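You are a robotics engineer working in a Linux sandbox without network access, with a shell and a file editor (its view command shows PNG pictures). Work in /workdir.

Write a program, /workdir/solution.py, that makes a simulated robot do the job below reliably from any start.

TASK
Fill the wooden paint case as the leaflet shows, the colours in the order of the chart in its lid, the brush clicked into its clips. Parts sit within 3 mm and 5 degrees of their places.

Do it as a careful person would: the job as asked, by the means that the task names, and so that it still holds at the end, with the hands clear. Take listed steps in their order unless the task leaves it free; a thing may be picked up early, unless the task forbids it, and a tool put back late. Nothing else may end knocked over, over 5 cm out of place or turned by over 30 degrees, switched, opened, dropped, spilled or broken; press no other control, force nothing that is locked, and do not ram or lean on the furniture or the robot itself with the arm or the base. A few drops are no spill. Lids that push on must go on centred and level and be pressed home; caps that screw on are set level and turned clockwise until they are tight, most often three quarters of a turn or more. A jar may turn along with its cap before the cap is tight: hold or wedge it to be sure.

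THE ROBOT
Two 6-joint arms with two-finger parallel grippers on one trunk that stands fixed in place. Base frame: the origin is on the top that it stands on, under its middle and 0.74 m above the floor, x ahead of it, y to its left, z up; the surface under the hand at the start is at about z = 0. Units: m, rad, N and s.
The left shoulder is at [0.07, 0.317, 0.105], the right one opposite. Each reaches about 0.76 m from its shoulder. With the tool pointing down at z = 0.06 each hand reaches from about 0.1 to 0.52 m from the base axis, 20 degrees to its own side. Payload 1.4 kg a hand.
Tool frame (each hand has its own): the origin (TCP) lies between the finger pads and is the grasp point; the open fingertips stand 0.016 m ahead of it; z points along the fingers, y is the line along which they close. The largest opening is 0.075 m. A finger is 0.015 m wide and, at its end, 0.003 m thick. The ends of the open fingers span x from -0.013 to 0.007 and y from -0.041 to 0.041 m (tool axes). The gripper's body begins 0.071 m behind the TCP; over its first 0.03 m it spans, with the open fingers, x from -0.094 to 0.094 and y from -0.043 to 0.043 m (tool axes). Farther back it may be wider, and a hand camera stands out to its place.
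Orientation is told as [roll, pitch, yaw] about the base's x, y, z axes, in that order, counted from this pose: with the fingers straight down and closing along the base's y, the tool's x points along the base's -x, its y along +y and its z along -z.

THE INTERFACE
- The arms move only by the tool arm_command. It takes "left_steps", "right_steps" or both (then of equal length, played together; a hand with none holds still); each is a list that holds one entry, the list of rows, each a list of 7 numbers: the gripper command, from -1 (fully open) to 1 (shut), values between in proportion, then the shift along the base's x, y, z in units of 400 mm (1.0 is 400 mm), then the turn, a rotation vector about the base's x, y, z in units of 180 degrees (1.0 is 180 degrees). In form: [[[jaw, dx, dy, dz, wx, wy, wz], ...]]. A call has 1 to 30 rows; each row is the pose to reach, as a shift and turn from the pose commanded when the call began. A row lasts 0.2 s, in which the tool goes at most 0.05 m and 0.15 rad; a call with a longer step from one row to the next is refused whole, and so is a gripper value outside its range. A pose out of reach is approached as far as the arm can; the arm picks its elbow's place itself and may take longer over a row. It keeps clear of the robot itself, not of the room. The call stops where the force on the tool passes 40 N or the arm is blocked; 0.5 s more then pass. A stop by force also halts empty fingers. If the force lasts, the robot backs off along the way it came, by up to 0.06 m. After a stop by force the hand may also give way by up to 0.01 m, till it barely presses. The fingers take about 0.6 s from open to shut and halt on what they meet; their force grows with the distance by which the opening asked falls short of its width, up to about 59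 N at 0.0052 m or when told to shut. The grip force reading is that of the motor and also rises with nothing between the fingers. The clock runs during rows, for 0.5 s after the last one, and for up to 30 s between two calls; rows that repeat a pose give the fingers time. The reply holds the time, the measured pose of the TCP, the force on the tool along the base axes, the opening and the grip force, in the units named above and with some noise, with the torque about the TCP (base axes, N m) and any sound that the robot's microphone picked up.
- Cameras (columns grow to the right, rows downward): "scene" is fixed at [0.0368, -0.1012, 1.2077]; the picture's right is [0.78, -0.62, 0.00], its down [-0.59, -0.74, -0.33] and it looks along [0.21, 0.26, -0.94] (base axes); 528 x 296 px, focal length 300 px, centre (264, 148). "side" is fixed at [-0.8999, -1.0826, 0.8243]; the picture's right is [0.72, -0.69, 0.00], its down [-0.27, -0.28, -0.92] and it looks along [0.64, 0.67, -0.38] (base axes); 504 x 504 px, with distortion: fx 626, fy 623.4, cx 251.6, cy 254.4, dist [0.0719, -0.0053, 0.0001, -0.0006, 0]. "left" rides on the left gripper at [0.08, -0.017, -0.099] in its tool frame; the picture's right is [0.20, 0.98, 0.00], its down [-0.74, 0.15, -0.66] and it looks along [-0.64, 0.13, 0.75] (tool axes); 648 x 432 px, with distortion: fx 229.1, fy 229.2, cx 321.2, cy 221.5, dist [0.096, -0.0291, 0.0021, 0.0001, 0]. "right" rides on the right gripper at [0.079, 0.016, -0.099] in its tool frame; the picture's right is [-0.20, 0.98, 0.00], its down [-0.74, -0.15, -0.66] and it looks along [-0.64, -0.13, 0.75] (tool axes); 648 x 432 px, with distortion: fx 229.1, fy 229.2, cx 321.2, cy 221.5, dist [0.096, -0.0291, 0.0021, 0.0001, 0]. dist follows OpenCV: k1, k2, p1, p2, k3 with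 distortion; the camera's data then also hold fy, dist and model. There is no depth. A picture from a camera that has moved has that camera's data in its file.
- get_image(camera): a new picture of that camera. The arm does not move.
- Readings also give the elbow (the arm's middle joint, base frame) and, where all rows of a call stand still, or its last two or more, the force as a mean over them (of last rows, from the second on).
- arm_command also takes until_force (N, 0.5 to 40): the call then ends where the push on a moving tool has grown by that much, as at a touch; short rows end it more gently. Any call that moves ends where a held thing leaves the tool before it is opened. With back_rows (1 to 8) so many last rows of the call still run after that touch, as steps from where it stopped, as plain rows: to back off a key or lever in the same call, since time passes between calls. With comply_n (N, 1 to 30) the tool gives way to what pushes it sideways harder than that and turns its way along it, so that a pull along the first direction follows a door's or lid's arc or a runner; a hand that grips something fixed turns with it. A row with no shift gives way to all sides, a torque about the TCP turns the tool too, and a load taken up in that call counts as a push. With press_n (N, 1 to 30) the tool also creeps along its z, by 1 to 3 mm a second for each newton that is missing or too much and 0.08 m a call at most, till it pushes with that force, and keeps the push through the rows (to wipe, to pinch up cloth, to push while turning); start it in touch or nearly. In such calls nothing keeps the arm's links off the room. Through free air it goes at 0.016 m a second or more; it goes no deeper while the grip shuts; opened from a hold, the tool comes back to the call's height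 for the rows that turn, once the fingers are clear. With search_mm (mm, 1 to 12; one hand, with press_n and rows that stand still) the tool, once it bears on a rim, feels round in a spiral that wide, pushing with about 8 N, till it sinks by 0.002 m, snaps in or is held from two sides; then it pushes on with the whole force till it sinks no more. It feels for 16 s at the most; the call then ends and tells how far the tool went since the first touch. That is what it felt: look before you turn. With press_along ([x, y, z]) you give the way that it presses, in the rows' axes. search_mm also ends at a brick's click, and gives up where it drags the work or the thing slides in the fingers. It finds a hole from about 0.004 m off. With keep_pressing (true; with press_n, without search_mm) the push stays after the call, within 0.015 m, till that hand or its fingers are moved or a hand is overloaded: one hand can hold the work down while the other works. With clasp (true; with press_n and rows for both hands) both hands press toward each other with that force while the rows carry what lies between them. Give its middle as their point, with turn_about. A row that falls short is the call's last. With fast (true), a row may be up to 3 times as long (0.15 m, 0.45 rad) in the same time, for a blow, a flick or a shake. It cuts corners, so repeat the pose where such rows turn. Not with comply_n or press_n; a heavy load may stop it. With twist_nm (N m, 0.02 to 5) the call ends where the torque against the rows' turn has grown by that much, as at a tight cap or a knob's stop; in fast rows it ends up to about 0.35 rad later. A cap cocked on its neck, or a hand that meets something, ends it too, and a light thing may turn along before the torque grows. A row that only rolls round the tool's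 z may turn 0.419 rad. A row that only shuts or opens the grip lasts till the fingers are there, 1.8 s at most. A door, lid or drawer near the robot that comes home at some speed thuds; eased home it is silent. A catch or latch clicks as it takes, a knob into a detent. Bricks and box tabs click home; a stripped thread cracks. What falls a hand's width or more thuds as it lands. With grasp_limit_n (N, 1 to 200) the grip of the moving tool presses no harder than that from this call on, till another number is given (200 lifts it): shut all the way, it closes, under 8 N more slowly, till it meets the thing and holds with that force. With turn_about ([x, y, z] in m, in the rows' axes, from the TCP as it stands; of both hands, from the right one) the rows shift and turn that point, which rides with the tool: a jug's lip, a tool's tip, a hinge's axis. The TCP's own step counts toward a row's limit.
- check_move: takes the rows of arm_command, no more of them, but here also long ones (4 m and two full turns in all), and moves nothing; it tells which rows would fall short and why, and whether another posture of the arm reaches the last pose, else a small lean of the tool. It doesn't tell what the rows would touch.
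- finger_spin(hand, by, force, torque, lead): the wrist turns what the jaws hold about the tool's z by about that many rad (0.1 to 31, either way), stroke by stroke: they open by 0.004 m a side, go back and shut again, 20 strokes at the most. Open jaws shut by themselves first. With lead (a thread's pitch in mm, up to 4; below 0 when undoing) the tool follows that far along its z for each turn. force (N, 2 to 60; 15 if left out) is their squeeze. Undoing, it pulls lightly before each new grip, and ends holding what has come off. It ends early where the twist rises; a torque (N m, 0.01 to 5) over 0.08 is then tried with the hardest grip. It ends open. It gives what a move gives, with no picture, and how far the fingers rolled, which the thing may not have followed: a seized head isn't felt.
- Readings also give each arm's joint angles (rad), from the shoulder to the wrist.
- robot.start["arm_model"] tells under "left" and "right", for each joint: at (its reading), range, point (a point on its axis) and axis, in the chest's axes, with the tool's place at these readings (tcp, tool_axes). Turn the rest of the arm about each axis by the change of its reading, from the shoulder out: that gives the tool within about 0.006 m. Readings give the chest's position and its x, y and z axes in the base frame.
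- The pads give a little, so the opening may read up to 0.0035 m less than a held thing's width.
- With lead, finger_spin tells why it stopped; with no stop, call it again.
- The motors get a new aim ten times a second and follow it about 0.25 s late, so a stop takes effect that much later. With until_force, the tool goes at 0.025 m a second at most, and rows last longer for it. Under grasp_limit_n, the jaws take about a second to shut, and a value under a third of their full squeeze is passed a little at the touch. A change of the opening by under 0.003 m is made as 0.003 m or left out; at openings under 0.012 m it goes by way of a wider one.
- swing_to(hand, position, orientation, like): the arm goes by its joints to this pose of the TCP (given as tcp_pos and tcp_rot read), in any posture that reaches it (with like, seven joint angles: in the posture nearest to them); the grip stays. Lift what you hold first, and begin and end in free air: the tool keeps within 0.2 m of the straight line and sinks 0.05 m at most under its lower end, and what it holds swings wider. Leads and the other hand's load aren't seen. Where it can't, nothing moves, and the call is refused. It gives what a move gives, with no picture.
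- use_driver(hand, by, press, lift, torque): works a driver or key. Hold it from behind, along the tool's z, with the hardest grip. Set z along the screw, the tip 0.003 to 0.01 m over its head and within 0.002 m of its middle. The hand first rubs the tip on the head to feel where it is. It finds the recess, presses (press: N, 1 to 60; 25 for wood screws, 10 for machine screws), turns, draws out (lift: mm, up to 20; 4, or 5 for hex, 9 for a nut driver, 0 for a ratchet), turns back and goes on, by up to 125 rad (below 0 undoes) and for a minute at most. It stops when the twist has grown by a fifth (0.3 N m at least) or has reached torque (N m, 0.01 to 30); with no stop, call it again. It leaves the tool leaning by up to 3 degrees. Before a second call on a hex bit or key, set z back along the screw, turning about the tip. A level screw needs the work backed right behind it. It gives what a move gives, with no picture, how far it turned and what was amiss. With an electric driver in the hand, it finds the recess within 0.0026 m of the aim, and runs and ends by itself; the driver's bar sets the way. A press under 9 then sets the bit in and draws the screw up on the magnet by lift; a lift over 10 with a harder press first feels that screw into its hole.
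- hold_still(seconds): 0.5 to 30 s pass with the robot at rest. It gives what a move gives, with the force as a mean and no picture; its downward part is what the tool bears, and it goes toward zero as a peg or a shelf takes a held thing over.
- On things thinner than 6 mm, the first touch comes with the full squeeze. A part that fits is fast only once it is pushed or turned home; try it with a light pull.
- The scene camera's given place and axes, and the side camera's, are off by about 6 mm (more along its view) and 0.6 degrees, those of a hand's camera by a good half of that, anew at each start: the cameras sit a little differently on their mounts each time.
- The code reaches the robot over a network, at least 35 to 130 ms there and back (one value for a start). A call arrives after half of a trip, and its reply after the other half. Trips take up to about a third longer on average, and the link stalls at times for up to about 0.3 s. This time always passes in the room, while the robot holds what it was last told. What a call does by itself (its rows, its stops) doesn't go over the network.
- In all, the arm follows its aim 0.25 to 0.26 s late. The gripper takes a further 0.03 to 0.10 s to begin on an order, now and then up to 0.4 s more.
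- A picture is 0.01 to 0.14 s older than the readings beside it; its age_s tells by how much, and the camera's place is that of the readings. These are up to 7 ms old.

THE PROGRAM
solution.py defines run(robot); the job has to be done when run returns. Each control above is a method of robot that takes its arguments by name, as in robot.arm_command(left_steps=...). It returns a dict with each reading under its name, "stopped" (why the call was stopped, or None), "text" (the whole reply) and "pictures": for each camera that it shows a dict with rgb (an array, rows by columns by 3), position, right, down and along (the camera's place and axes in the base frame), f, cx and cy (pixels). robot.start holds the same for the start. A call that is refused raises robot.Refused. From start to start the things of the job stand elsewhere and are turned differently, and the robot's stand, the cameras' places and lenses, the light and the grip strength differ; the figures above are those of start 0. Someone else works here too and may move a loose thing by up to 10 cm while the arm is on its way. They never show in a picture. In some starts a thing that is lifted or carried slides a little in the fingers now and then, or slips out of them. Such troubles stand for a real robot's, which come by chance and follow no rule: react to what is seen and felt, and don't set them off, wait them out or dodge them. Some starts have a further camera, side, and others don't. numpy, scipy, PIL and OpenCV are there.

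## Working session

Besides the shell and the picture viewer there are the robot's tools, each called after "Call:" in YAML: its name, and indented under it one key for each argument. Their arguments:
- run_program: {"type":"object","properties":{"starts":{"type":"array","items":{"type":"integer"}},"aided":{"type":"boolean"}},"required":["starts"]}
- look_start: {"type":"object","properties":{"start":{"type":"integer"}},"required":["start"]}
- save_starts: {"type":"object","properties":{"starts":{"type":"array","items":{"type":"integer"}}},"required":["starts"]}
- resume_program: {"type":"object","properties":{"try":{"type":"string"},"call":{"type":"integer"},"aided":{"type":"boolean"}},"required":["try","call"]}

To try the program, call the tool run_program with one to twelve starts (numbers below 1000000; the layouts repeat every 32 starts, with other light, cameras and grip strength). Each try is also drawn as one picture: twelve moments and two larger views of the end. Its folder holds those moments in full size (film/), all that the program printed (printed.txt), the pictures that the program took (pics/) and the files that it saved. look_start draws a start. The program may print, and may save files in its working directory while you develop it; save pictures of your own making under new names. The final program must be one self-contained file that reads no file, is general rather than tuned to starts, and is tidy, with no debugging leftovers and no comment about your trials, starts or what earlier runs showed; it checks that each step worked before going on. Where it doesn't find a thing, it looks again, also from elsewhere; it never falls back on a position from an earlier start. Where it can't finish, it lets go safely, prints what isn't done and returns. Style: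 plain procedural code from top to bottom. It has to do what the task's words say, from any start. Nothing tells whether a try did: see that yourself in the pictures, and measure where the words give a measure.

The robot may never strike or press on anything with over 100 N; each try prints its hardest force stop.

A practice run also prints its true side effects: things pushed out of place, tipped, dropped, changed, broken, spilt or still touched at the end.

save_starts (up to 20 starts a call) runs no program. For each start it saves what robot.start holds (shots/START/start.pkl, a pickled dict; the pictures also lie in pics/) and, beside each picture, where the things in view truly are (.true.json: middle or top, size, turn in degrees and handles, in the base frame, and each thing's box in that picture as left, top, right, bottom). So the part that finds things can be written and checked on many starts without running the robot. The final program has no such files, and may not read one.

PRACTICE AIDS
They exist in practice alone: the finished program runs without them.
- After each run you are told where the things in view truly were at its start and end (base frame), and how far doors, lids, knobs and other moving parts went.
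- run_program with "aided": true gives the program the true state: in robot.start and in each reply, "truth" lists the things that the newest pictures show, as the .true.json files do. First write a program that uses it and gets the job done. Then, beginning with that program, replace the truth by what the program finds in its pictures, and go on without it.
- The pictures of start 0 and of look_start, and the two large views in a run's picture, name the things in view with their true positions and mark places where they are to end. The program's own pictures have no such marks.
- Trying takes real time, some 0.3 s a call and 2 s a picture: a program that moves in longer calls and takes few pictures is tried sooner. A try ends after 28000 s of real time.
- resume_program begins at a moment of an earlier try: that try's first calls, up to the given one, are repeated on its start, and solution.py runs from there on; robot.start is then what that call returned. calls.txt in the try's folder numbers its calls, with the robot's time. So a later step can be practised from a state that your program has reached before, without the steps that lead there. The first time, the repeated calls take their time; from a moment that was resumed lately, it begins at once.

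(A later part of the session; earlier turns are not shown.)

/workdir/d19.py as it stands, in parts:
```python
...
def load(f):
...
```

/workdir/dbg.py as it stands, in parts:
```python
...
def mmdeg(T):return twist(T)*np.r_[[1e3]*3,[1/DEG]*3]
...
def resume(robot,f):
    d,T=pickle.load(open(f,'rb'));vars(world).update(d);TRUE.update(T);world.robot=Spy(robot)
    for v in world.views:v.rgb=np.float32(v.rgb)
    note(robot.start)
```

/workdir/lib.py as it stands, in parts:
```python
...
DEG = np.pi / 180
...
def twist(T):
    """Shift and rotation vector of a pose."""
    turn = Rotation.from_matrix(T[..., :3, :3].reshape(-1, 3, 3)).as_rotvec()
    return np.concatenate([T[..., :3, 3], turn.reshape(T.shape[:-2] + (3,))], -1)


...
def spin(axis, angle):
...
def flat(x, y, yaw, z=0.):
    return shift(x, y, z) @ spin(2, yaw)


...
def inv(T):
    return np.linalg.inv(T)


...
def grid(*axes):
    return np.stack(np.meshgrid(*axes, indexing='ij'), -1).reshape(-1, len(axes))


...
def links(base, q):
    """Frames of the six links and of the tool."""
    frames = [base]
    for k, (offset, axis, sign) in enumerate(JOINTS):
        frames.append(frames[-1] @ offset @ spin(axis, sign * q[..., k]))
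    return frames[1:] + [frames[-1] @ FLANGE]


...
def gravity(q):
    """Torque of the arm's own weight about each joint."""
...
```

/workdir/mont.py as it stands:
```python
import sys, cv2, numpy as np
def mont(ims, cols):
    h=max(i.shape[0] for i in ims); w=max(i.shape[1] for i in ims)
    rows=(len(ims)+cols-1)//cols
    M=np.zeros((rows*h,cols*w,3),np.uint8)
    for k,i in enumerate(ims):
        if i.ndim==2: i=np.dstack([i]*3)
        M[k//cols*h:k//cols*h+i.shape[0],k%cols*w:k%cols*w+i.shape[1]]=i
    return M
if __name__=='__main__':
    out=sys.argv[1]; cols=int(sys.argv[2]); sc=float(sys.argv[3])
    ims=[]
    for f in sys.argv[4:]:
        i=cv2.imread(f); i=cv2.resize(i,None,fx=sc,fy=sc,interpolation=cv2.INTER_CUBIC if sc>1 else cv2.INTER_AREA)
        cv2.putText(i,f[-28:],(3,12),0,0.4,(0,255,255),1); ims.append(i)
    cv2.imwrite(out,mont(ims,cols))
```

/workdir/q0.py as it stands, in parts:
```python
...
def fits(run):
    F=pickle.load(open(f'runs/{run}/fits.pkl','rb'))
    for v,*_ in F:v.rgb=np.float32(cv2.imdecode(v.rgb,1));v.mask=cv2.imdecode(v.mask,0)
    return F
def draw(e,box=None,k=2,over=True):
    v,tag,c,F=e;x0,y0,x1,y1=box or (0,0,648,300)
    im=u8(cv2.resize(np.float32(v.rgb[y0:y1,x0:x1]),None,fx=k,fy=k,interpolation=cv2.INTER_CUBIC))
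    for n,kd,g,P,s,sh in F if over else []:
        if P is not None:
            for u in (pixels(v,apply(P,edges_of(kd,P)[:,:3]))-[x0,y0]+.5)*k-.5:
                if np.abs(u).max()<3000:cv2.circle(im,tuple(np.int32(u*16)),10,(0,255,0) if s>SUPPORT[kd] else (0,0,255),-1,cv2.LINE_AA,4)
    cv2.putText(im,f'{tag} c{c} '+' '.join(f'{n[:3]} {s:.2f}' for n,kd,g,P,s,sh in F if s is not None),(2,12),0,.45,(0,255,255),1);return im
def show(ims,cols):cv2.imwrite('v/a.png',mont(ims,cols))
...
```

```bash
cd /workdir; cat runs/013_start19/log.txt
```

```text
(0, 0, -2) F [1.  0.2 3.3] move [ 0.2 -0.4 -0.6] lag [ 0.   0.6  0.4 -0.2  0.1  0. ] cmd mm [-2.4 -0.4 -4.6] tau [ 0.1 -1.1 -1.  -0.1 -0.  -0. ]
(0, 0, -4) F [1.6 0.5 3.6] move [ 0.2 -0.7 -0.8] lag [ 0.1  0.9  0.7 -0.4  0.1  0.1] cmd mm [-3.9 -0.2 -7.7] tau [ 0.1 -1.2 -1.3 -0.3 -0.1  0.1]
(0, 0, -7) F [1.8 0.  7.5] move [ 0.1 -0.2 -1.5] lag [-0.   1.5  1.1 -0.6  0.1 -0. ] cmd mm [ -6.2  -0.9 -12. ] tau [ 0.  -2.3 -2.1 -0.1  0.  -0. ]
(0, 0, -10) F [1.5 0.4 9.2] move [ 0.  -0.3 -1.9] lag [-0.   2.   1.6 -1.   0.2  0. ] cmd mm [ -8.5  -1.  -16.6] tau [ 0.1 -2.8 -2.3 -0.  -0.1 -0. ]
(0, 3, -10) F [ 2.2 -0.9 10.5] move [-0.2  1.7 -1.8] lag [ 0.5  2.   1.5 -1.1 -1.6  0.5] cmd mm [ -8.1   7.2 -16.4] tau [-0.3 -3.2 -2.8 -0.1  0.1 -0. ]
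(0, -3, -10) F [ 0.9  2.4 10.1] move [-0.2 -1.8 -1.8] lag [-0.6  2.1  1.5 -0.8  1.9 -0.5] cmd mm [ -8.4  -9.7 -16.9] tau [ 0.8 -3.  -2.3  0.2 -0.4  0.1]
(3, 0, -10) F [-1.5  0.5  8.1] move [ 0.5 -0.2 -1.7] lag [-0.   1.7  1.  -3.2  0.3 -0. ] cmd mm [  5.2  -0.9 -14.2] tau [ 0.2 -2.2 -1.1  0.7 -0.1 -0. ]
(-3, 0, -10) F [ 2.8 -0.1 11.2] move [-1.7  0.2 -2.1] lag [-0.   2.3  2.1  1.2  0.1  0.1] cmd mm [-20.9  -1.7 -18.9] tau [-0.1 -3.5 -3.2 -0.3 -0.   0. ]
(0, 0, -15) F [ 0.9 -0.5 12.7] move [-0.2  0.2 -2.4] lag [-0.1  3.1  2.2 -1.2  0.3  0.1] cmd mm [-12.2  -1.9 -24.4] tau [-0.2 -3.8 -2.8  0.3  0.   0. ]
(0, 0, -20) F [ 2.6  0.8 17.7] move [-0.3 -0.2 -3.2] lag [-0.   4.1  2.8 -1.6  0.3  0. ] cmd mm [-16.   -1.8 -31.9] tau [ 0.2 -5.4 -4.4  0.  -0.2  0. ]
(0, 0, -26) F [ 1.3  0.2 23.3] move [-0.5  0.1 -4. ] lag [-0.   4.9  4.  -2.5  0.4 -0. ] cmd mm [-20.5  -2.5 -41.1] tau [ 0.  -7.  -5.1  0.4 -0.1  0. ]
(0, 0, -10) F [ 1.8 -1.   9.6] move [ 0.  -0.2 -1.9] lag [-0.   2.   1.6 -0.9  0.2  0. ] cmd mm [ -8.5  -1.1 -16.6] tau [-0.3 -2.9 -2.5 -0.   0.2 -0.1]
(0, 0, 0) F [ 0.7  0.7 -0.2] move [-0.1 -0.  -0.5] lag [-0.   0.1  0.2 -0.2  0.1  0. ] cmd mm [-0.5 -0.6 -1.3] tau [ 0.2 -0.  -0.2 -0.2 -0.1  0.1]
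(0, 0, -2) F [-1.5  0.2  5.5] move [-0.4 -0.  -0.4] lag [ 0.1  1.4  0.7 -0.   0.1 -0. ] cmd mm [ -5.9   1.1 -12.4] tau [ 0.  -1.8 -1.2 -0.2 -0.1  0. ]
(0, 0, -4) F [-2.3  0.5  9.1] move [-0.6  0.3 -0.9] lag [0.1 1.9 1.  0.8 0.2 0.1] cmd mm [-12.    1.6 -19.3] tau [ 0.1 -3.  -2.1 -0.4 -0.1 -0. ]
(0, 0, -7) F [-3.3 -0.1 12.3] move [-0.9  0.7 -1.5] lag [-0.1  2.7  1.6  2.   0.1  0. ] cmd mm [-21.    2.3 -29.8] tau [-0.1 -4.1 -2.9 -0.6  0.  -0.1]
(0, 0, -10) F [-3.6 -0.4 14.8] move [-1.3  0.1 -2.2] lag [0.1 3.4 2.2 3.2 0.2 0. ] cmd mm [-30.    4.  -40.1] tau [-0.3 -4.9 -3.6 -0.8  0.1 -0. ]
(0, 3, -10) F [-3.6 -1.3 14.4] move [-1.2  2.4 -2.4] lag [ 0.7  3.5  2.2  3.5 -1.7  0.4] cmd mm [-30.3  13.6 -41.1] tau [-0.7 -4.8 -3.5 -0.8  0.3 -0.1]
(0, -3, -10) F [-4.   2.4 14.1] move [-1.6 -2.1 -2.6] lag [-0.5  3.3  2.2  2.8  2.1 -0.5] cmd mm [-29.4  -5.8 -38.6] tau [ 0.7 -4.7 -3.2 -0.6 -0.4  0.1]
(3, 0, -10) F [-5.7  1.6 13.2] move [-0.9  0.6 -2.3] lag [ 0.2  3.1  1.6  1.1  0.1 -0.2] cmd mm [-18.    3.2 -30.6] tau [ 0.3 -4.1 -2.2 -0.1 -0.2  0.1]
(-3, 0, -10) F [-2.5  0.1 14.8] move [-2.2 -0.5 -3. ] lag [ 0.1  3.7  2.6  5.5  0.5 -0. ] cmd mm [-41.4   4.9 -48.8] tau [-0.1 -5.1 -4.  -1.1 -0.  -0. ]
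(0, 0, -15) F [-4.8  0.6 20.2] move [-2.   0.7 -3.7] lag [0.  4.6 3.2 5.1 0.4 0. ] cmd mm [-44.8   5.3 -57.1] tau [ 0.  -6.7 -4.9 -1.1 -0.1  0. ]
(0, 0, -20) F [-5.6 -0.2 24.1] move [-3.9  0.5 -8.3] lag [0.1 5.5 4.  7.1 0.5 0.1] cmd mm [-58.5   7.3 -71. ] tau [-0.3 -8.1 -6.  -1.5  0.  -0.1]
(0, 0, -26) F [-7.7  0.4 29.2] move [ -7.2   1.1 -11.6] lag [0.1 6.9 5.1 8.9 0.5 0.1] cmd mm [-73.9   9.  -89.7] tau [-0.2 -9.8 -7.  -1.6 -0.1 -0. ]
(0, 0, -10) F [-4.3  0.5 13.5] move [-1.5 -0.  -2.5] lag [ 0.1  3.4  2.2  3.1  0.3 -0. ] cmd mm [-29.8   4.1 -39.8] tau [-0.1 -4.4 -2.9 -0.5  0.   0. ]
(0, 0, 0) F [-0.2 -1.6  0.5] move [1.2 0.5 0.2] lag [-0.1  0.8  0.2 -0.2 -0.  -0.1] cmd mm [-1.3 -0.1 -5.6] tau [-0.6 -0.2 -0.2 -0.   0.2 -0.1]
(0, 0, -2) F [-0.8  0.5  3.6] move [ 0.  -0.2 -0.4] lag [-0.   0.8  0.7 -0.1 -0.   0. ] cmd mm [-4.6 -0.4 -7.3] tau [ 0.2 -1.  -0.7  0.  -0.1  0. ]
(0, 0, -4) F [ 0.4 -0.1  6.9] move [-0.3  0.2 -0.5] lag [-0.1  1.4  0.8  0.3  0.1  0.1] cmd mm [ -8.5  -1.1 -11.5] tau [-0.  -2.  -2.  -0.4 -0.  -0.1]
(0, 0, -7) F [-0.9  0.3  9.9] move [-0.5  0.2 -1. ] lag [-0.2  2.   1.3  0.9  0.  -0.1] cmd mm [-14.5  -1.6 -17.4] tau [ 0.1 -2.8 -2.3 -0.2 -0.1 -0. ]
(0, 0, -10) F [-0.6 -0.1 11.5] move [-0.6 -0.4 -1.4] lag [0.  2.5 2.1 1.  0.2 0.1] cmd mm [-20.7  -1.4 -23.4] tau [-0.  -3.3 -2.9 -0.3  0.  -0. ]
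(0, 3, -10) F [-0.1 -2.7 13. ] move [-0.7  2.1 -1.5] lag [ 0.3  2.4  2.1  0.9 -1.8  0.2] cmd mm [-20.6   6.3 -23. ] tau [-0.9 -3.8 -3.4 -0.5  0.5 -0.1]
(0, -3, -10) F [-0.4  2.1 11.9] move [-0.7 -1.9 -1.5] lag [-0.6  2.5  2.1  1.2  2.  -0.1] cmd mm [-20.6 -10.1 -23.7] tau [ 0.7 -3.5 -3.1 -0.4 -0.4 -0. ]
(3, 0, -10) F [-3.1 -0.2 10.4] move [ 0.   0.3 -1.3] lag [-0.2  2.1  1.5 -1.2  0.2 -0.6] cmd mm [ -6.6  -2.2 -17. ] tau [ 0.  -2.7 -1.7  0.4 -0.   0.1]
(-3, 0, -10) F [ 0.5 -0.5 12.6] move [-1.9  0.3 -1.7] lag [-0.1  2.7  2.8  3.   0.1  0.5] cmd mm [-34.1  -2.1 -29.6] tau [-0.2 -3.8 -3.6 -0.7  0.1 -0.1]
(0, 0, -15) F [-1.1 -1.3 15.7] move [-1.1  0.4 -2. ] lag [-0.2  3.5  2.9  1.8  0.2  0.1] cmd mm [-30.6  -3.  -33.5] tau [-0.4 -4.5 -3.8 -0.3  0.2 -0. ]
(0, 0, -20) F [-1.5  0.1 21.9] move [-1.6 -0.2 -2.8] lag [-0.   4.6  3.8  2.6  0.5  0.4] cmd mm [-40.5  -3.2 -43.4] tau [ 0.  -6.3 -5.4 -0.5 -0.1 -0. ]
(0, 0, -26) F [-2.1  0.3 24.6] move [-5.4  0.  -8.3] lag [-0.1  5.2  4.5  3.4  0.5  0.3] cmd mm [-49.2  -4.3 -50.8] tau [ 0.2 -7.  -5.9 -0.5 -0.1 -0.1]
(0, 0, -10) F [-1.   0.3 11.8] move [-0.6  0.8 -1.3] lag [-0.2  2.4  2.3  0.9  0.1 -0.1] cmd mm [-20.7  -2.6 -23.5] tau [ 0.1 -3.4 -2.9 -0.3 -0.1  0. ]
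(0, 0, 0) F [-0.2  0.7  1.6] move [ 0.2 -0.2 -0.1] lag [-0.   0.3  0.4 -0.5 -0.  -0.2] cmd mm [-0.7 -0.1 -3.3] tau [ 0.2 -0.4 -0.3  0.  -0.1  0. ]
```

```bash
cd /workdir
cat > q1.py <<'E'
from q0 import *
import matplotlib;matplotlib.use('Agg');import matplotlib.pyplot as plt
J=pickle.load(open('/workdir/runs/012_start19/joints.pkl','rb'))
fig,ax=plt.subplots(2,3,figsize=(13,7))
for n,col in(('left','b'),('right','r')):
    R=[(a-q,q-J[k-1][3],a-J[k-1][2]) for k,(c,m,a,q,f,t,w) in enumerate(J) if m==n and k and J[k-1][1]==n and np.abs(q-J[k-1][3]).max()<.5]
    L,D,DA=map(np.array,zip(*R))
    for j in range(6):ax.flat[j].plot(np.arcsinh(D[:,j]/DEG/.1),L[:,j]/DEG,col+'.',ms=3);ax.flat[j].set_ylim(-1.3,1.3);ax.flat[j].grid(True)
plt.tight_layout();plt.savefig('v/a.png',dpi=80)
E
python3 q1.py
```

```text
Traceback (most recent call last):
  File "/workdir/q1.py", line 2, in <module>
    import matplotlib;matplotlib.use('Agg');import matplotlib.pyplot as plt
    ^^^^^^^^^^^^^^^^^
ModuleNotFoundError: No module named 'matplotlib'
```

View /workdir/v/a.png

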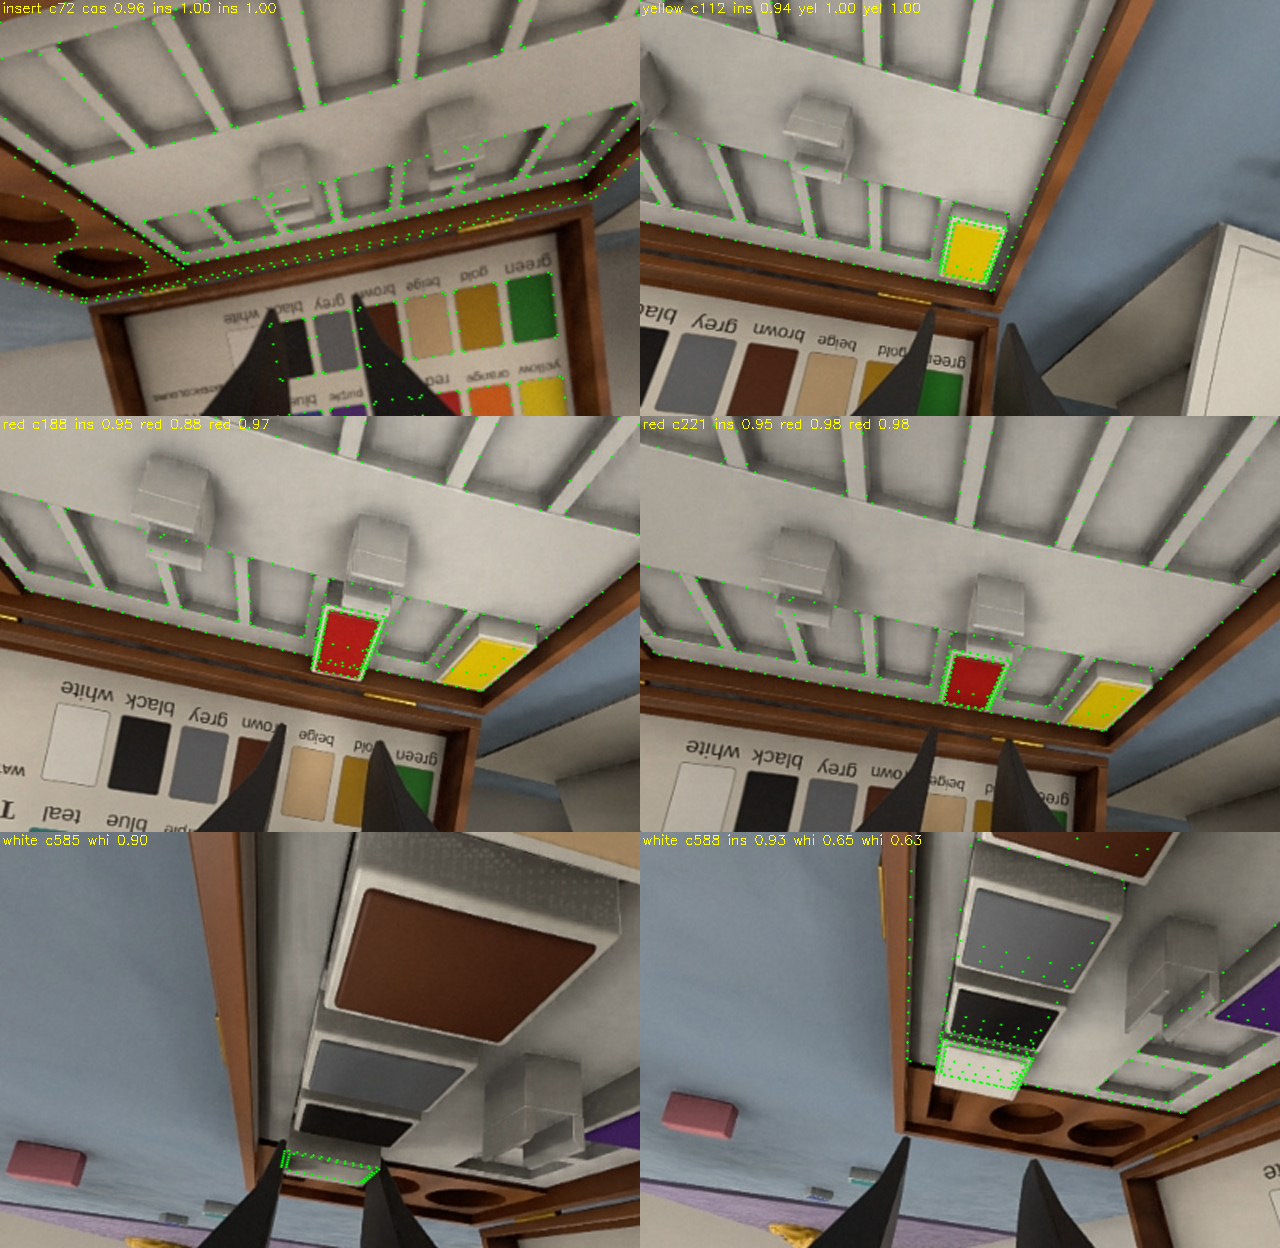

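```bash
cd /workdir; cat > q1.py <<'E'
from q0 import *
np.set_printoptions(precision=2,suppress=True,linewidth=200)
J=pickle.load(open('/workdir/runs/012_start19/joints.pkl','rb'))
n='left'
R=[(a-q,q-J[k-1][3],gravity(q)) for k,(c,m,a,q,f,t,w) in enumerate(J) if m==n and k and J[k-1][1]==n and np.abs(q-J[k-1][3]).max()<.5]
L,D,G=map(np.array,zip(*R));L/=DEG;D/=DEG
edges=[-99,-3,-.7,-.1,.1,.7,3,99];print(edges)
for j in range(6):
    print(j,' | '.join('%5.2f±%.2f(%d)'%(np.median(L[m,j]),1.48*np.median(np.abs(L[m,j]-np.median(L[m,j]))),m.sum()) if m.sum() else '-' for m in[(D[:,j]>a)&(D[:,j]<=b) for a,b in zip(edges,edges[1:])]),'G',G[:,j].min().round(1),G[:,j].max().round(1))
for k,(c,m,a,q,f,t,w) in enumerate(J):
    if 473<c<484 or 550<c<566:print(c,'daim',(a-J[k-1][2])/DEG,'dq',(q-J[k-1][3])/DEG,'lag',(a-q)/DEG)
E
python3 q1.py
```

```text
[-99, -3, -0.7, -0.1, 0.1, 0.7, 3, 99]
0 -0.14±0.26(2) | -0.11±0.02(5) | -0.07±0.17(70) | -0.03±0.13(122) |  0.01±0.13(65) |  0.07±0.13(15) |  0.09±0.11(2) G 0.0 0.0
1 -0.41±0.10(8) | -0.48±0.25(34) | -0.26±0.26(31) | -0.14±0.34(75) |  0.03±0.24(69) |  0.08±0.27(46) |  0.13±0.22(18) G 1.4 11.5
2 -0.06±0.32(62) |  0.10±0.37(11) |  0.31±0.47(32) |  0.11±0.24(27) |  0.18±0.19(53) |  0.35±0.33(41) |  0.40±0.36(55) G 4.0 5.1
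3 -0.33±0.23(70) | -0.34±0.38(22) | -0.17±0.21(63) | -0.15±0.18(25) | -0.25±0.33(34) | -0.20±0.29(8) |  0.03±0.20(59) G 0.0 0.9
4 -0.34±0.11(3) | -0.14±0.02(6) | -0.10±0.23(68) |  0.03±0.17(130) |  0.03±0.14(55) | -0.00±0.11(6) |  0.29±0.25(13) G -0.2 0.3
5 -0.10±0.14(2) | -0.13±0.04(4) | -0.05±0.15(78) | -0.00±0.19(129) | -0.01±0.17(58) |  0.06±0.08(7) |  0.15±0.30(3) G -0.0 0.0
475 daim [ 0.07  0.5  -0.25  0.26 -0.2  -0.32] dq [ 0.01  0.1  -0.64  0.57 -0.17 -0.28] lag [-0.12  0.08  0.06 -0.03 -0.11 -0.12]
477 daim [-0.14  0.33  4.02 -4.24 -0.1  -0.05] dq [-0.04  0.11  3.92 -4.22  0.08  0.03] lag [-0.23  0.31  0.15 -0.04 -0.28 -0.19]
478 daim [-0.14  0.23  0.1  -0.02 -0.17 -0.07] dq [-0.1   0.56 -0.19  0.25 -0.16 -0.07] lag [-0.27 -0.02  0.44 -0.31 -0.29 -0.2 ]
479 daim [-0.14 -0.33  0.29 -0.27 -0.02 -0.  ] dq [-0.2  -0.12  0.49 -0.54 -0.31 -0.19] lag [-0.21 -0.24  0.24 -0.04  0.01 -0.01]
480 daim [ 0.01 -0.21 -0.2   0.27  0.3   0.19] dq [ 0.05 -0.02 -0.51  0.61  0.43  0.27] lag [-0.25 -0.43  0.55 -0.39 -0.12 -0.09]
482 daim [ 0.02  0.32  3.07 -3.62 -0.16 -0.32] dq [-0.07 -0.02  2.76 -3.48 -0.17 -0.25] lag [-0.17 -0.09  0.86 -0.53 -0.11 -0.16]
483 daim [ 0.03  0.34  0.31 -0.14  0.01 -0.07] dq [ 0.09  0.26  0.55 -0.28  0.02  0.06] lag [-0.22 -0.    0.62 -0.39 -0.13 -0.29]
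551 daim [-11.29  47.27 -66.58  15.41  -4.08   4.91] dq [-11.03  46.68 -66.93  15.77  -3.77   4.92] lag [-0.19 -0.06  0.48 -0.31 -0.31  0.11]
553 daim [-0.31 -0.65  7.22 -6.72 -0.33 -0.13] dq [-0.51  0.39  6.59 -6.12 -0.61 -0.19] lag [-0.   -1.09  1.11 -0.91 -0.03  0.18]
554 daim [ 0.19 -1.03  0.63 -0.6   0.28  0.07] dq [ 0.2  -0.98  0.92 -0.76  0.23  0.03] lag [-0.02 -1.14  0.81 -0.75  0.02  0.21]
555 daim [ 0.18 -0.05 -0.29  0.16  0.05  0.04] dq [ 0.11 -0.59  0.25 -0.52 -0.1   0.01] lag [ 0.06 -0.59  0.27 -0.06  0.18  0.24]
556 daim [ 0.07  0.54 -0.54  0.69  0.16  0.03] dq [ 0.07  0.07 -0.05  0.37  0.34 -0.05] lag [ 0.06 -0.11 -0.23  0.26 -0.    0.32]
558 daim [ 0.12  0.01  0.46 -0.48  0.11  0.37] dq [ 0.06  0.18 -0.31  0.27  0.03  0.68] lag [ 0.12 -0.28  0.54 -0.49  0.09  0.01]
559 daim [ 0.06 -0.17  0.77 -0.76  0.09 -0.31] dq [ 0.18 -0.04  0.26 -0.45  0.29 -0.32] lag [-0.   -0.42  1.05 -0.8  -0.12  0.02]
560 daim [-0.12 -0.13  0.51 -0.31 -0.21  0.01] dq [-0.08 -0.04  0.58 -0.31 -0.14 -0.07] lag [-0.05 -0.51  0.98 -0.81 -0.19  0.1 ]
561 daim [-0.12 -0.1  -0.07 -0.   -0.06  0.08] dq [-0.05  0.09  0.08 -0.18 -0.02 -0.05] lag [-0.12 -0.7   0.83 -0.63 -0.23  0.22]
563 daim [ 0.14 -0.16 -0.24  0.16  0.53  0.13] dq [ 0.01 -0.33  0.5  -0.52  0.41  0.29] lag [ 0.02 -0.53  0.09  0.05 -0.12  0.06]
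564 daim [ 0.14  0.17 -0.74  0.68  0.11 -0.16] dq [ 0.11 -0.03 -0.57  0.59  0.01  0.1 ] lag [ 0.05 -0.33 -0.08  0.15 -0.01 -0.2 ]
```

```bash
cd /workdir; cat > q1.py <<'E'
from q0 import *
np.set_printoptions(precision=2,suppress=True,linewidth=200)
J=pickle.load(open('/workdir/runs/012_start19/joints.pkl','rb'))
def jac(q):
    T=links(np.eye(4),q)[-1];T2=links(np.eye(4),q+np.eye(6)*1e-6)[-1]
    M=np.c_[(T2-T)[:,:3,3],twist(T2@inv(T))[:,3:]].T/1e-6
    return spin(2,-q[0])[:3,:3]@M[:3]
JJ=[jac(x[3]) for x in J]
def ev(gain,fs,w,gf=0):
    lag={'left':np.zeros(6),'right':np.zeros(6)};side=dict(lag);E=[];S=[]
    for k,(c,m,a,q,f,t,_) in enumerate(J):
        if not k:continue
        dq=(q-J[k-1][3]) if J[k-1][1]==m else q*0;da=(a-J[k-1][2]) if J[k-1][1]==m else q*0
        big=np.abs(dq).max()>.5
        F=np.array([.1,.28,.2,.15,.2,.1])*DEG*fs*(1+gf*(np.abs(gravity(q))/8-1)*[0,1,0,0,0,0])
        side[m]=np.clip(side[m]+da/(w*DEG),-1,1)
        e=a-q-lag[m]-F*side[m];lag[m]=lag[m]+gain*e
        if not big and np.abs(da).max()>1e-4:E.append(JJ[k]@e*1e3);S.append(np.abs(da).max()>1.5*DEG)
    E=np.array(E);S=np.array(S);return np.sqrt((E[S]**2).mean(0)),np.sqrt((E[~S]**2).mean(0))
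for g in (1,.6,.3,.1):
    for fs,w,gf in ((0,1,0),(.6,.3,0),(1,.3,0),(1,1,0),(1,1,1),(1,3,0)):print(g,fs,w,gf,*ev(g,fs,w,gf))
E
python3 q1.py
```

```text
1 0 1 0 [1.56 0.72 3.37] [0.58 0.47 1.5 ]
1 0.6 0.3 0 [1.43 0.65 2.21] [0.59 0.41 1.18]
1 1 0.3 0 [1.43 0.69 2.08] [0.65 0.42 1.21]
1 1 1 0 [1.45 0.67 2.38] [0.58 0.44 1.34]
1 1 1 1 [1.44 0.67 2.24] [0.58 0.44 1.34]
1 1 3 0 [1.49 0.65 2.75] [0.6  0.45 1.44]
0.6 0 1 0 [1.57 0.68 3.29] [0.62 0.48 1.69]
0.6 0.6 0.3 0 [1.44 0.61 2.1 ] [0.59 0.4  1.2 ]
0.6 1 0.3 0 [1.44 0.64 1.88] [0.65 0.39 1.17]
0.6 1 1 0 [1.45 0.64 2.19] [0.64 0.44 1.47]
0.6 1 1 1 [1.44 0.64 2.08] [0.63 0.44 1.4 ]
0.6 1 3 0 [1.48 0.62 2.66] [0.64 0.46 1.7 ]
0.3 0 1 0 [1.55 0.75 3.1 ] [0.79 0.57 2.15]
0.3 0.6 0.3 0 [1.44 0.67 2.  ] [0.75 0.47 1.48]
0.3 1 0.3 0 [1.44 0.71 1.73] [0.79 0.44 1.35]
0.3 1 1 0 [1.44 0.71 2.05] [0.84 0.52 1.84]
0.3 1 1 1 [1.43 0.71 1.98] [0.82 0.52 1.72]
0.3 1 3 0 [1.47 0.66 2.59] [0.83 0.52 2.3 ]
0.1 0 1 0 [1.52 0.8  2.87] [1.   0.68 2.7 ]
0.1 0.6 0.3 0 [1.42 0.73 1.87] [0.93 0.54 1.94]
0.1 1 0.3 0 [1.41 0.77 1.59] [0.94 0.51 1.69]
0.1 1 1 0 [1.41 0.76 1.9 ] [1.05 0.62 2.34]
0.1 1 1 1 [1.41 0.76 1.88] [1.02 0.62 2.18]
0.1 1 3 0 [1.44 0.71 2.49] [1.04 0.61 3.1 ]
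```

```bash
cd /workdir; cat > q1.py <<'E'
from q0 import *
F=fits('012_start19')
sel=[e for e in F if e[2] in (599,611,628,633,671,684,687)]
sel=sel+[e for e in F if e[2]==648][:1]
show([draw(e,(200,60,520,250),2) for e in sel],2)
E
python3 q1.py
```

```text
(no output)
```

View /workdir/v/a.png

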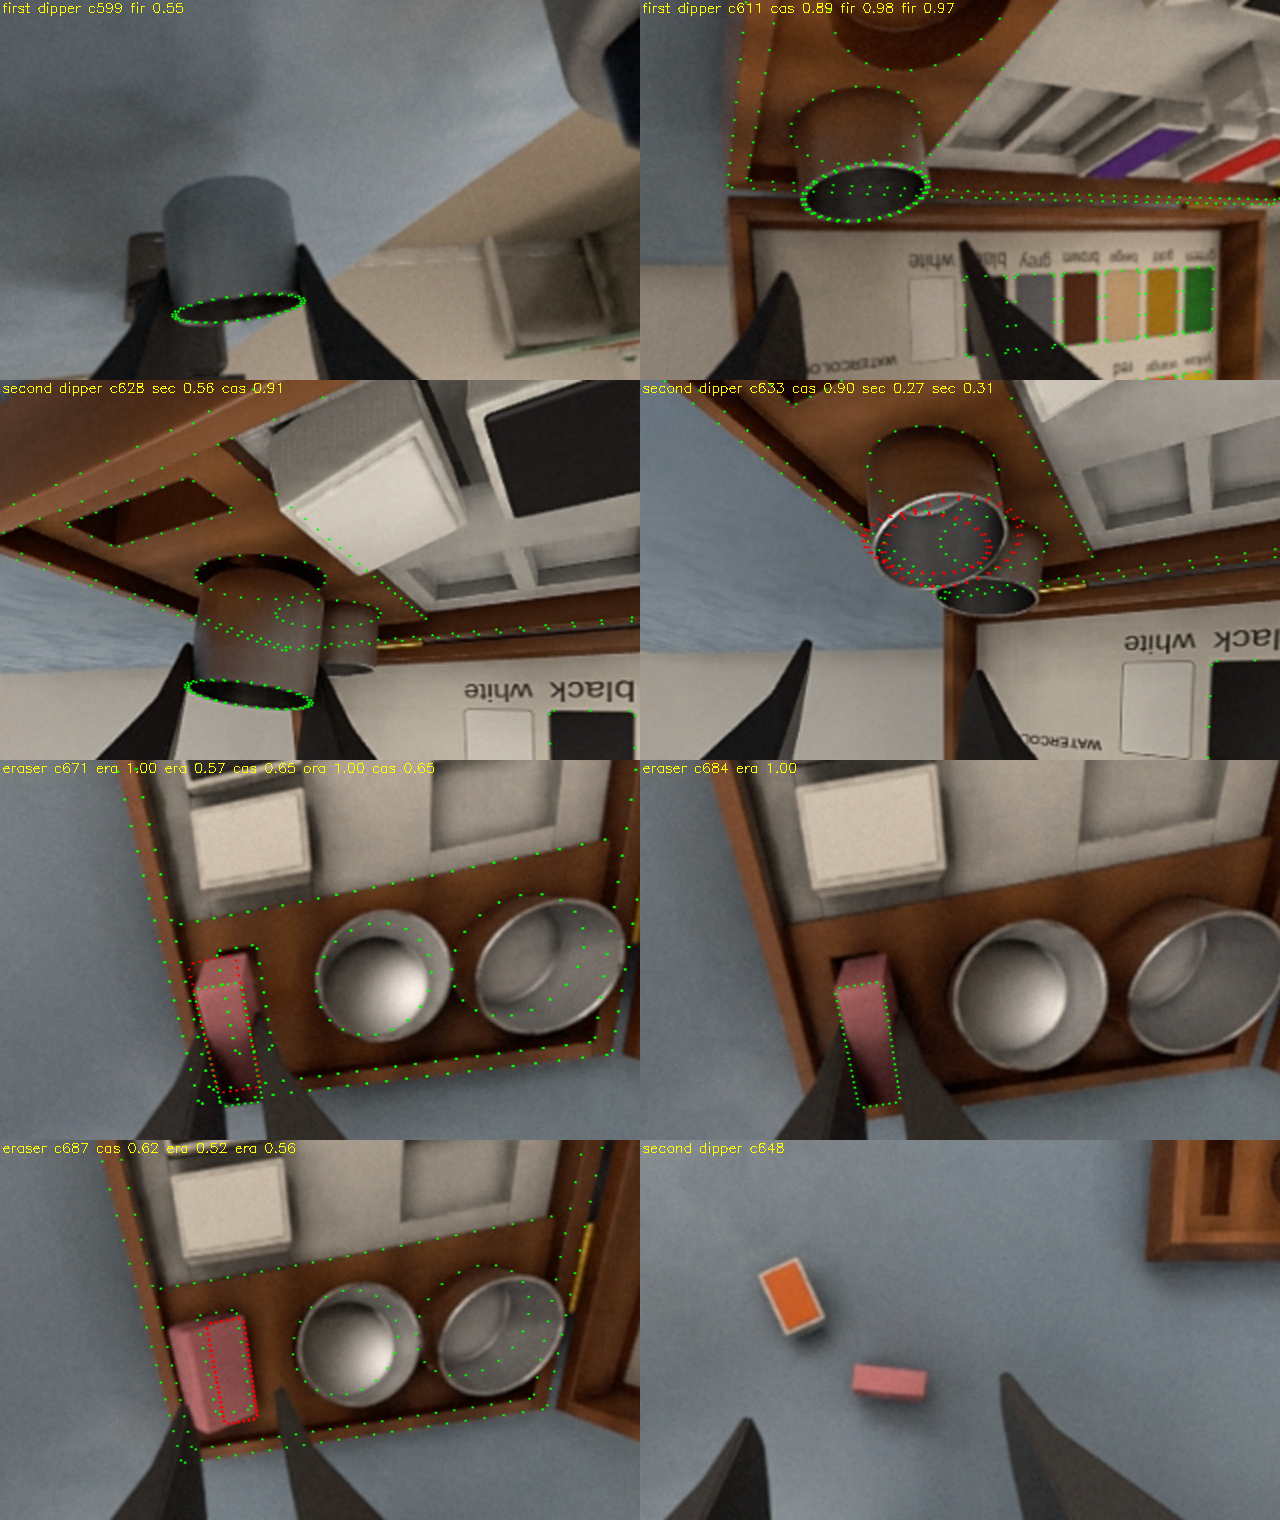

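```bash
cd /workdir; cat > q1.py <<'E'
from q0 import *
F=fits('012_start19')
e=[e for e in F if e[2]==671][0];v=e[0]
c=[x for x in e[3] if x[0]=='case'][-1]
print(mmdeg(c[3]),inv(c[3])[:3,3]*1e3)
def dr(P):return draw((v,'',0,[('case','case',P,P,1,1)]),(230,0,560,260),2)
show([dr(c[2]),dr(c[3])],2)
E
python3 q1.py
```

```text
[  32.5 -145.5  146.3 -119.8 -102.3  -17. ] [ 68.1 -29.2 195.3]
```

View /workdir/v/a.png

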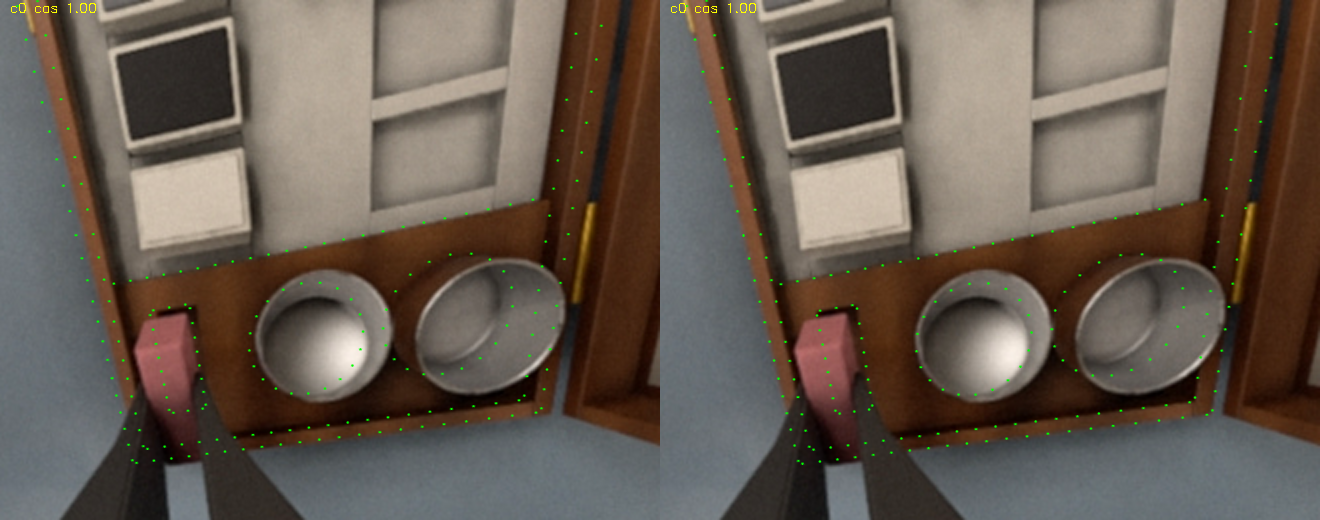

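```bash
cd /workdir
cat f2.py | head -60; echo ----; head -40 f1.py; echo ---; cat fake.py; echo; cat p0.py
```

```text
from f1 import *
def rough(kind):
    _,half,rd=BLOCKS[kind][0];Y,L,Rr=grid(np.arange(0,360,15)*DEG,np.arange(-48,61,12)*DEG,np.arange(-24,25,6)*DEG).T
    T=spin(2,Y)@spin(0,Rr)@spin(1,L)@DOWN;s,c=np.abs(np.sin(Y)),np.abs(np.cos(Y))
    w=np.where(rd>0,2*half[0],np.minimum(2*(half[0]*s+half[1]*c),np.minimum((2*half[0]+.024*c)/(s+1e-6),(2*half[1]+.024*s)/(c+1e-6))))
    w=np.ceil((w*np.cos(Rr)+.008*np.abs(np.sin(Rr)))/.004-1e-6)*.004
    low=apply(T,TIP)[...,2].min(1);rise=(w+.008)/2*np.abs(np.sin(Rr));pad=apply(T,[[0,0,.012]])[:,0]
    z=np.maximum(.001+rise,2*half[2]-.012-rise);okk=z+rise<2*half[2]-.004
    P=shift(-pad[:,0],-pad[:,1],z-low)@T
    return P[okk],w[okk],((L/.5)**2+(Rr/.2)**2)[okk],np.c_[Y,L,Rr][okk]
RG=rough('pan');print(len(RG[0]))
def rfeas(T,bl):
    best=(99,)
    for a in arms:
        P,W,cost,ang=RG
        for w in set(W):
            i=np.flatnonzero(W==w);G=T@P[i];c=clearance(a,readings_for(a,G),w+.008,bl);i=i[c>0];G=G[c>0]
            if not len(i):continue
            c=np.maximum(*[np.minimum(*[clearance(a,readings_for(a,F(d)),w+.008,bl) for d in(.012,.028)]) for F in(lambda d:G@shift(0,0,-d),lambda d:shift(0,0,d)@G)])
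            if (c>0).any():k=i[c>0][cost[i[c>0]].argmin()];best=min(best,(round(cost[k],1),a.name[0],tuple((ang[k]/DEG).round().astype(int).tolist()),int((c>0).sum())))
    return best
X={0:'bla',3:'tea',7:'bla',8:'tea',9:'bei',11:'bro',14:'pin gree',15:'whi',16:'gol',18:'yel',20:'gree grey',21:'ora',22:'pin',23:'pin',24:'pin gol gree grey bla',31:'blu bro'}
for s,ns in X.items():
    tr=truth(s);P={n:flat(*t['centre'][:2],t['yaw']*DEG) for n,t in tr.items()};C=P['wooden paint case']
    for n in ns.split():
        m=[k for k in P if k.startswith(n)][0];o=[]
        for sh in(0,.04):
            bl=BLOCKS['stand']+placed('case',C@shift(0,-sh,0))+[b for k in P if k!=m and k.endswith('pan') for b in placed('pan',P[k])]
            o.append(rfeas(P[m],bl))
        print(s,n,(inv(C)@P[m])[:2,3].round(3),*o)
----
from lib import *
import json,glob,time
def truth(s):
    d={}
    for f in glob.glob(f'shots/{s}/pics/*.true.json'):
        for t in json.load(open(f))['things']: d[t['name']]=t
    return d
arms=[Bag(name=n,side=s,base=shift(.06,.3*s,0),cal=np.zeros(30),way=0) for n,s in(('left',1),('right',-1))]
COL='yellow orange red pink purple blue teal green gold beige brown grey black white'.split()
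def feas(arm,kind,T,blocks,extra,low):
    G=GRIPS[kind];out=np.full(len(G),-1.)
    for w in set(g.width for g in G):
        i=[k for k,g in enumerate(G) if g.width==w];P=T@np.array([G[k].pose for k in i])
        q=readings_for(arm,shift(0,0,np.array([0,.012,low,.05]))[:,None]@P);q[-1]=np.clip(q[-1],LOWER+.03,UPPER-.03)
        c=clearance(arm,q,w+extra,blocks).min(0);m=np.minimum(q-LOWER,UPPER-q).min((0,2));out[i]=np.where(m>.029,c,-1)
    return out
if __name__=='__main__':
  t0=time.time()
  for s in range(32):
    tr=truth(s);P={n:flat(*t['centre'][:2],t['yaw']*DEG) for n,t in tr.items()};C=P['wooden paint case']
    th={c:('pan',P[c+' paint pan']) for c in COL if c+' paint pan' in P};th={'ins':('insert',P['white pan insert']),**th}
    goal={'ins':C@shift(-.032,0,.008)}
    for k,c in enumerate(COL):goal[c]=C@shift(-.122+.03*(k%7),.038 if k<7 else -.038,.0123)
    out=[]
    for n in list(th):
        kind,T=th[n];bl=BLOCKS['stand']+placed('case',C)+[b for m,(k,t) in th.items() if m!=n for b in placed(k,t)]
        cost=np.array([g.cost for g in GRIPS[kind]]);best=9;bp=9;bq=9;lab=''
        for a in arms:
            pk=np.array([feas(a,kind,T@spin(2,r),bl,.010,.02)>.0005 for r in(0,np.pi)]).any(0);pl=feas(a,kind,goal[n],bl,.003,.022)>0
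            bp=min(bp,np.where(pk,cost,9).min());bq=min(bq,np.where(pl,cost,9).min());best=min(best,np.where(pk&pl,cost,9).min())
        L=inv(C)@T;out+=[] if best<9 else ['r'] if max(bp,bq)<9 else [f'[{n[:3]} pick case({L[0,3]*1e3:.0f},{L[1,3]*1e3:.0f},{heading(L)/DEG%180:.0f}) r{min(norm((T-a.base)[:2,3]) for a in arms):.2f}]']*int(bp==9)+[f'PUT{n[:3]}']*int(bq==9);th[n]=(kind,goal[n])
    ex=[]
    th['d1']=('dipper',C@shift(.11,.046,.008));th['d2']=('dipper',C@shift(.11,-.002,.008));th['e']=('eraser',C@shift(.11,-.05,.008));th['b']=('brush',C@shift(-.032,0,.0345))
    for n in('d1','d2','e','b'):
        kind,T=th[n];bl=BLOCKS['stand']+placed('case',C)+[b for m,(k,t) in th.items() if m!=n and not(n=='d1' and m=='d2') for b in placed(k,t)]
        cost=np.array([g.cost for g in GRIPS[kind]]);ex.append('%.1f'%min(np.where(feas(a,kind,T,bl,.004,.022)>0,cost,9).min() for a in arms))
    print(s,C[:2,3].round(2),int(heading(C)/DEG),' '.join(out).replace('0.0','0').replace('9.0','X'),'|',' '.join(ex).replace('0.0','0').replace('9.0','X'))
  print(time.time()-t0)
---
# kinematic stand-in for the robot, for catching programming errors
import pickle,sys,time,numpy as np
import solution as L
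class Robot:
    class Refused(Exception):pass
    def __init__(s,n):
        s.start=pickle.load(open(f'shots/{n}/start.pkl','rb'));s.T={h:L.read_tool(s.start,h) for h in('left','right')};s.E={h:L.inv(s.T[h])@L.camera_pose(s.start['pictures'][h]) for h in s.T};s.t=0
    def rep(s):
        r=dict(s.start,clock=s.t)
        for h,T in s.T.items():r[h+'_tcp_pos']=T[:3,3];r[h+'_tcp_rot']=L.Rotation.from_matrix((T@L.DOWN)[:3,:3]).as_euler('xyz')
        return r
    def swing_to(s,hand,position,orientation):s.T[hand]=L.read_tool({'a_tcp_pos':position,'a_tcp_rot':orientation},'a');return s.rep()
    def hold_still(s,seconds):return s.rep()
    def arm_command(s,**k):
        for h in s.T:
            if h+'_steps' in k:
                r=np.array(k[h+'_steps'][0]);M=L.motion(np.c_[r[:,1:4]*.4,r[:,4:]*np.pi]);d=L.twist(L.inv(np.vstack([np.eye(4)[None],M[:-1]]))@M)
                assert L.norm(d[:,:3]).max()<.05 and L.norm(d[:,3:]).max()<.15 and len(r)<=30
                T=s.T[h].copy();T[:3,:3]=M[-1,:3,:3]@T[:3,:3];T[:3,3]+=M[-1,:3,3];s.T[h]=T;s.t+=.2*len(r)+.5
        return s.rep()
    def get_image(s,camera):
        p=dict(s.start['pictures'][camera])
        if camera in s.T:T=s.T[camera]@s.E[camera];p.update(position=T[:3,3],right=T[:3,0],down=T[:3,1],along=T[:3,2])
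        return {'pictures':{camera:p}}
t=time.time();L.run(Robot(int(sys.argv[1])));print(time.time()-t)

from lib import *
import lib,pickle,json,glob,time
from mont import mont
np.set_printoptions(precision=2,suppress=True,linewidth=170)
COL='yellow orange red pink purple blue teal green gold beige brown grey black white'.split()
def truth(s):
    d={}
    for f in glob.glob(f'shots/{s%32}/pics/*.true.json'):
        for t in json.load(open(f))['things']: d[t['name']]=flat(*t['centre'][:2],t['yaw']*DEG)
    if s%32==0:d['orange paint pan']=flat(.489,.111,98*DEG)
    return d
def setup(st):
    world.arms=[];world.views=[];world.sightings=[];world.leniency=3e4
    for name,side in(('left',1),('right',-1)):
        mount=inv(read_tool(st,name))@camera_pose(st['pictures'][name])
        world.arms.append(Bag(name=name,side=side,base=shift(.06,.3*side,0),mount=mount,cal=np.zeros(30),way=0,q=np.zeros(6),width=.075,held=None))
def loadlog(f):
    st,log,r=pickle.load(open(f,'rb'));setup(st);V=[]
    for h,p,way,aim,q,tr in log:
        a=world.arms[h=='right'];a.way=way;V.append(as_view(p,a))
    return st,V
def u8(a):return np.ascontiguousarray(a[...,::-1].clip(0,255).astype(np.uint8))
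def tablecol(v):
    L=np.log(v.rgb[::4,::4]+5);m=(L[...,2]-L[...,0]>.08)&(np.abs(L[...,1]-(L[...,0]+L[...,2])/2)<.1)&(L[...,1]>4.1)&(v.mask[::4,::4]>0)
    return np.median(v.rgb[::4,::4][m],0),m.mean()
def loadcal(s):
    st,V=loadlog(f'runs/007_start{s}/log.pkl');c=pickle.load(open(f'runs/007_start{s}/cal.pkl','rb'))
    for a,x in zip(world.arms,c[-1]):a.cal=x
    for v,(p,sl) in zip(V,c):v.pose=p;v.slip=sl;v.mask=open_area(v)
    return st,V,{k:c[-2]@T for k,T in truth(s).items()}
```

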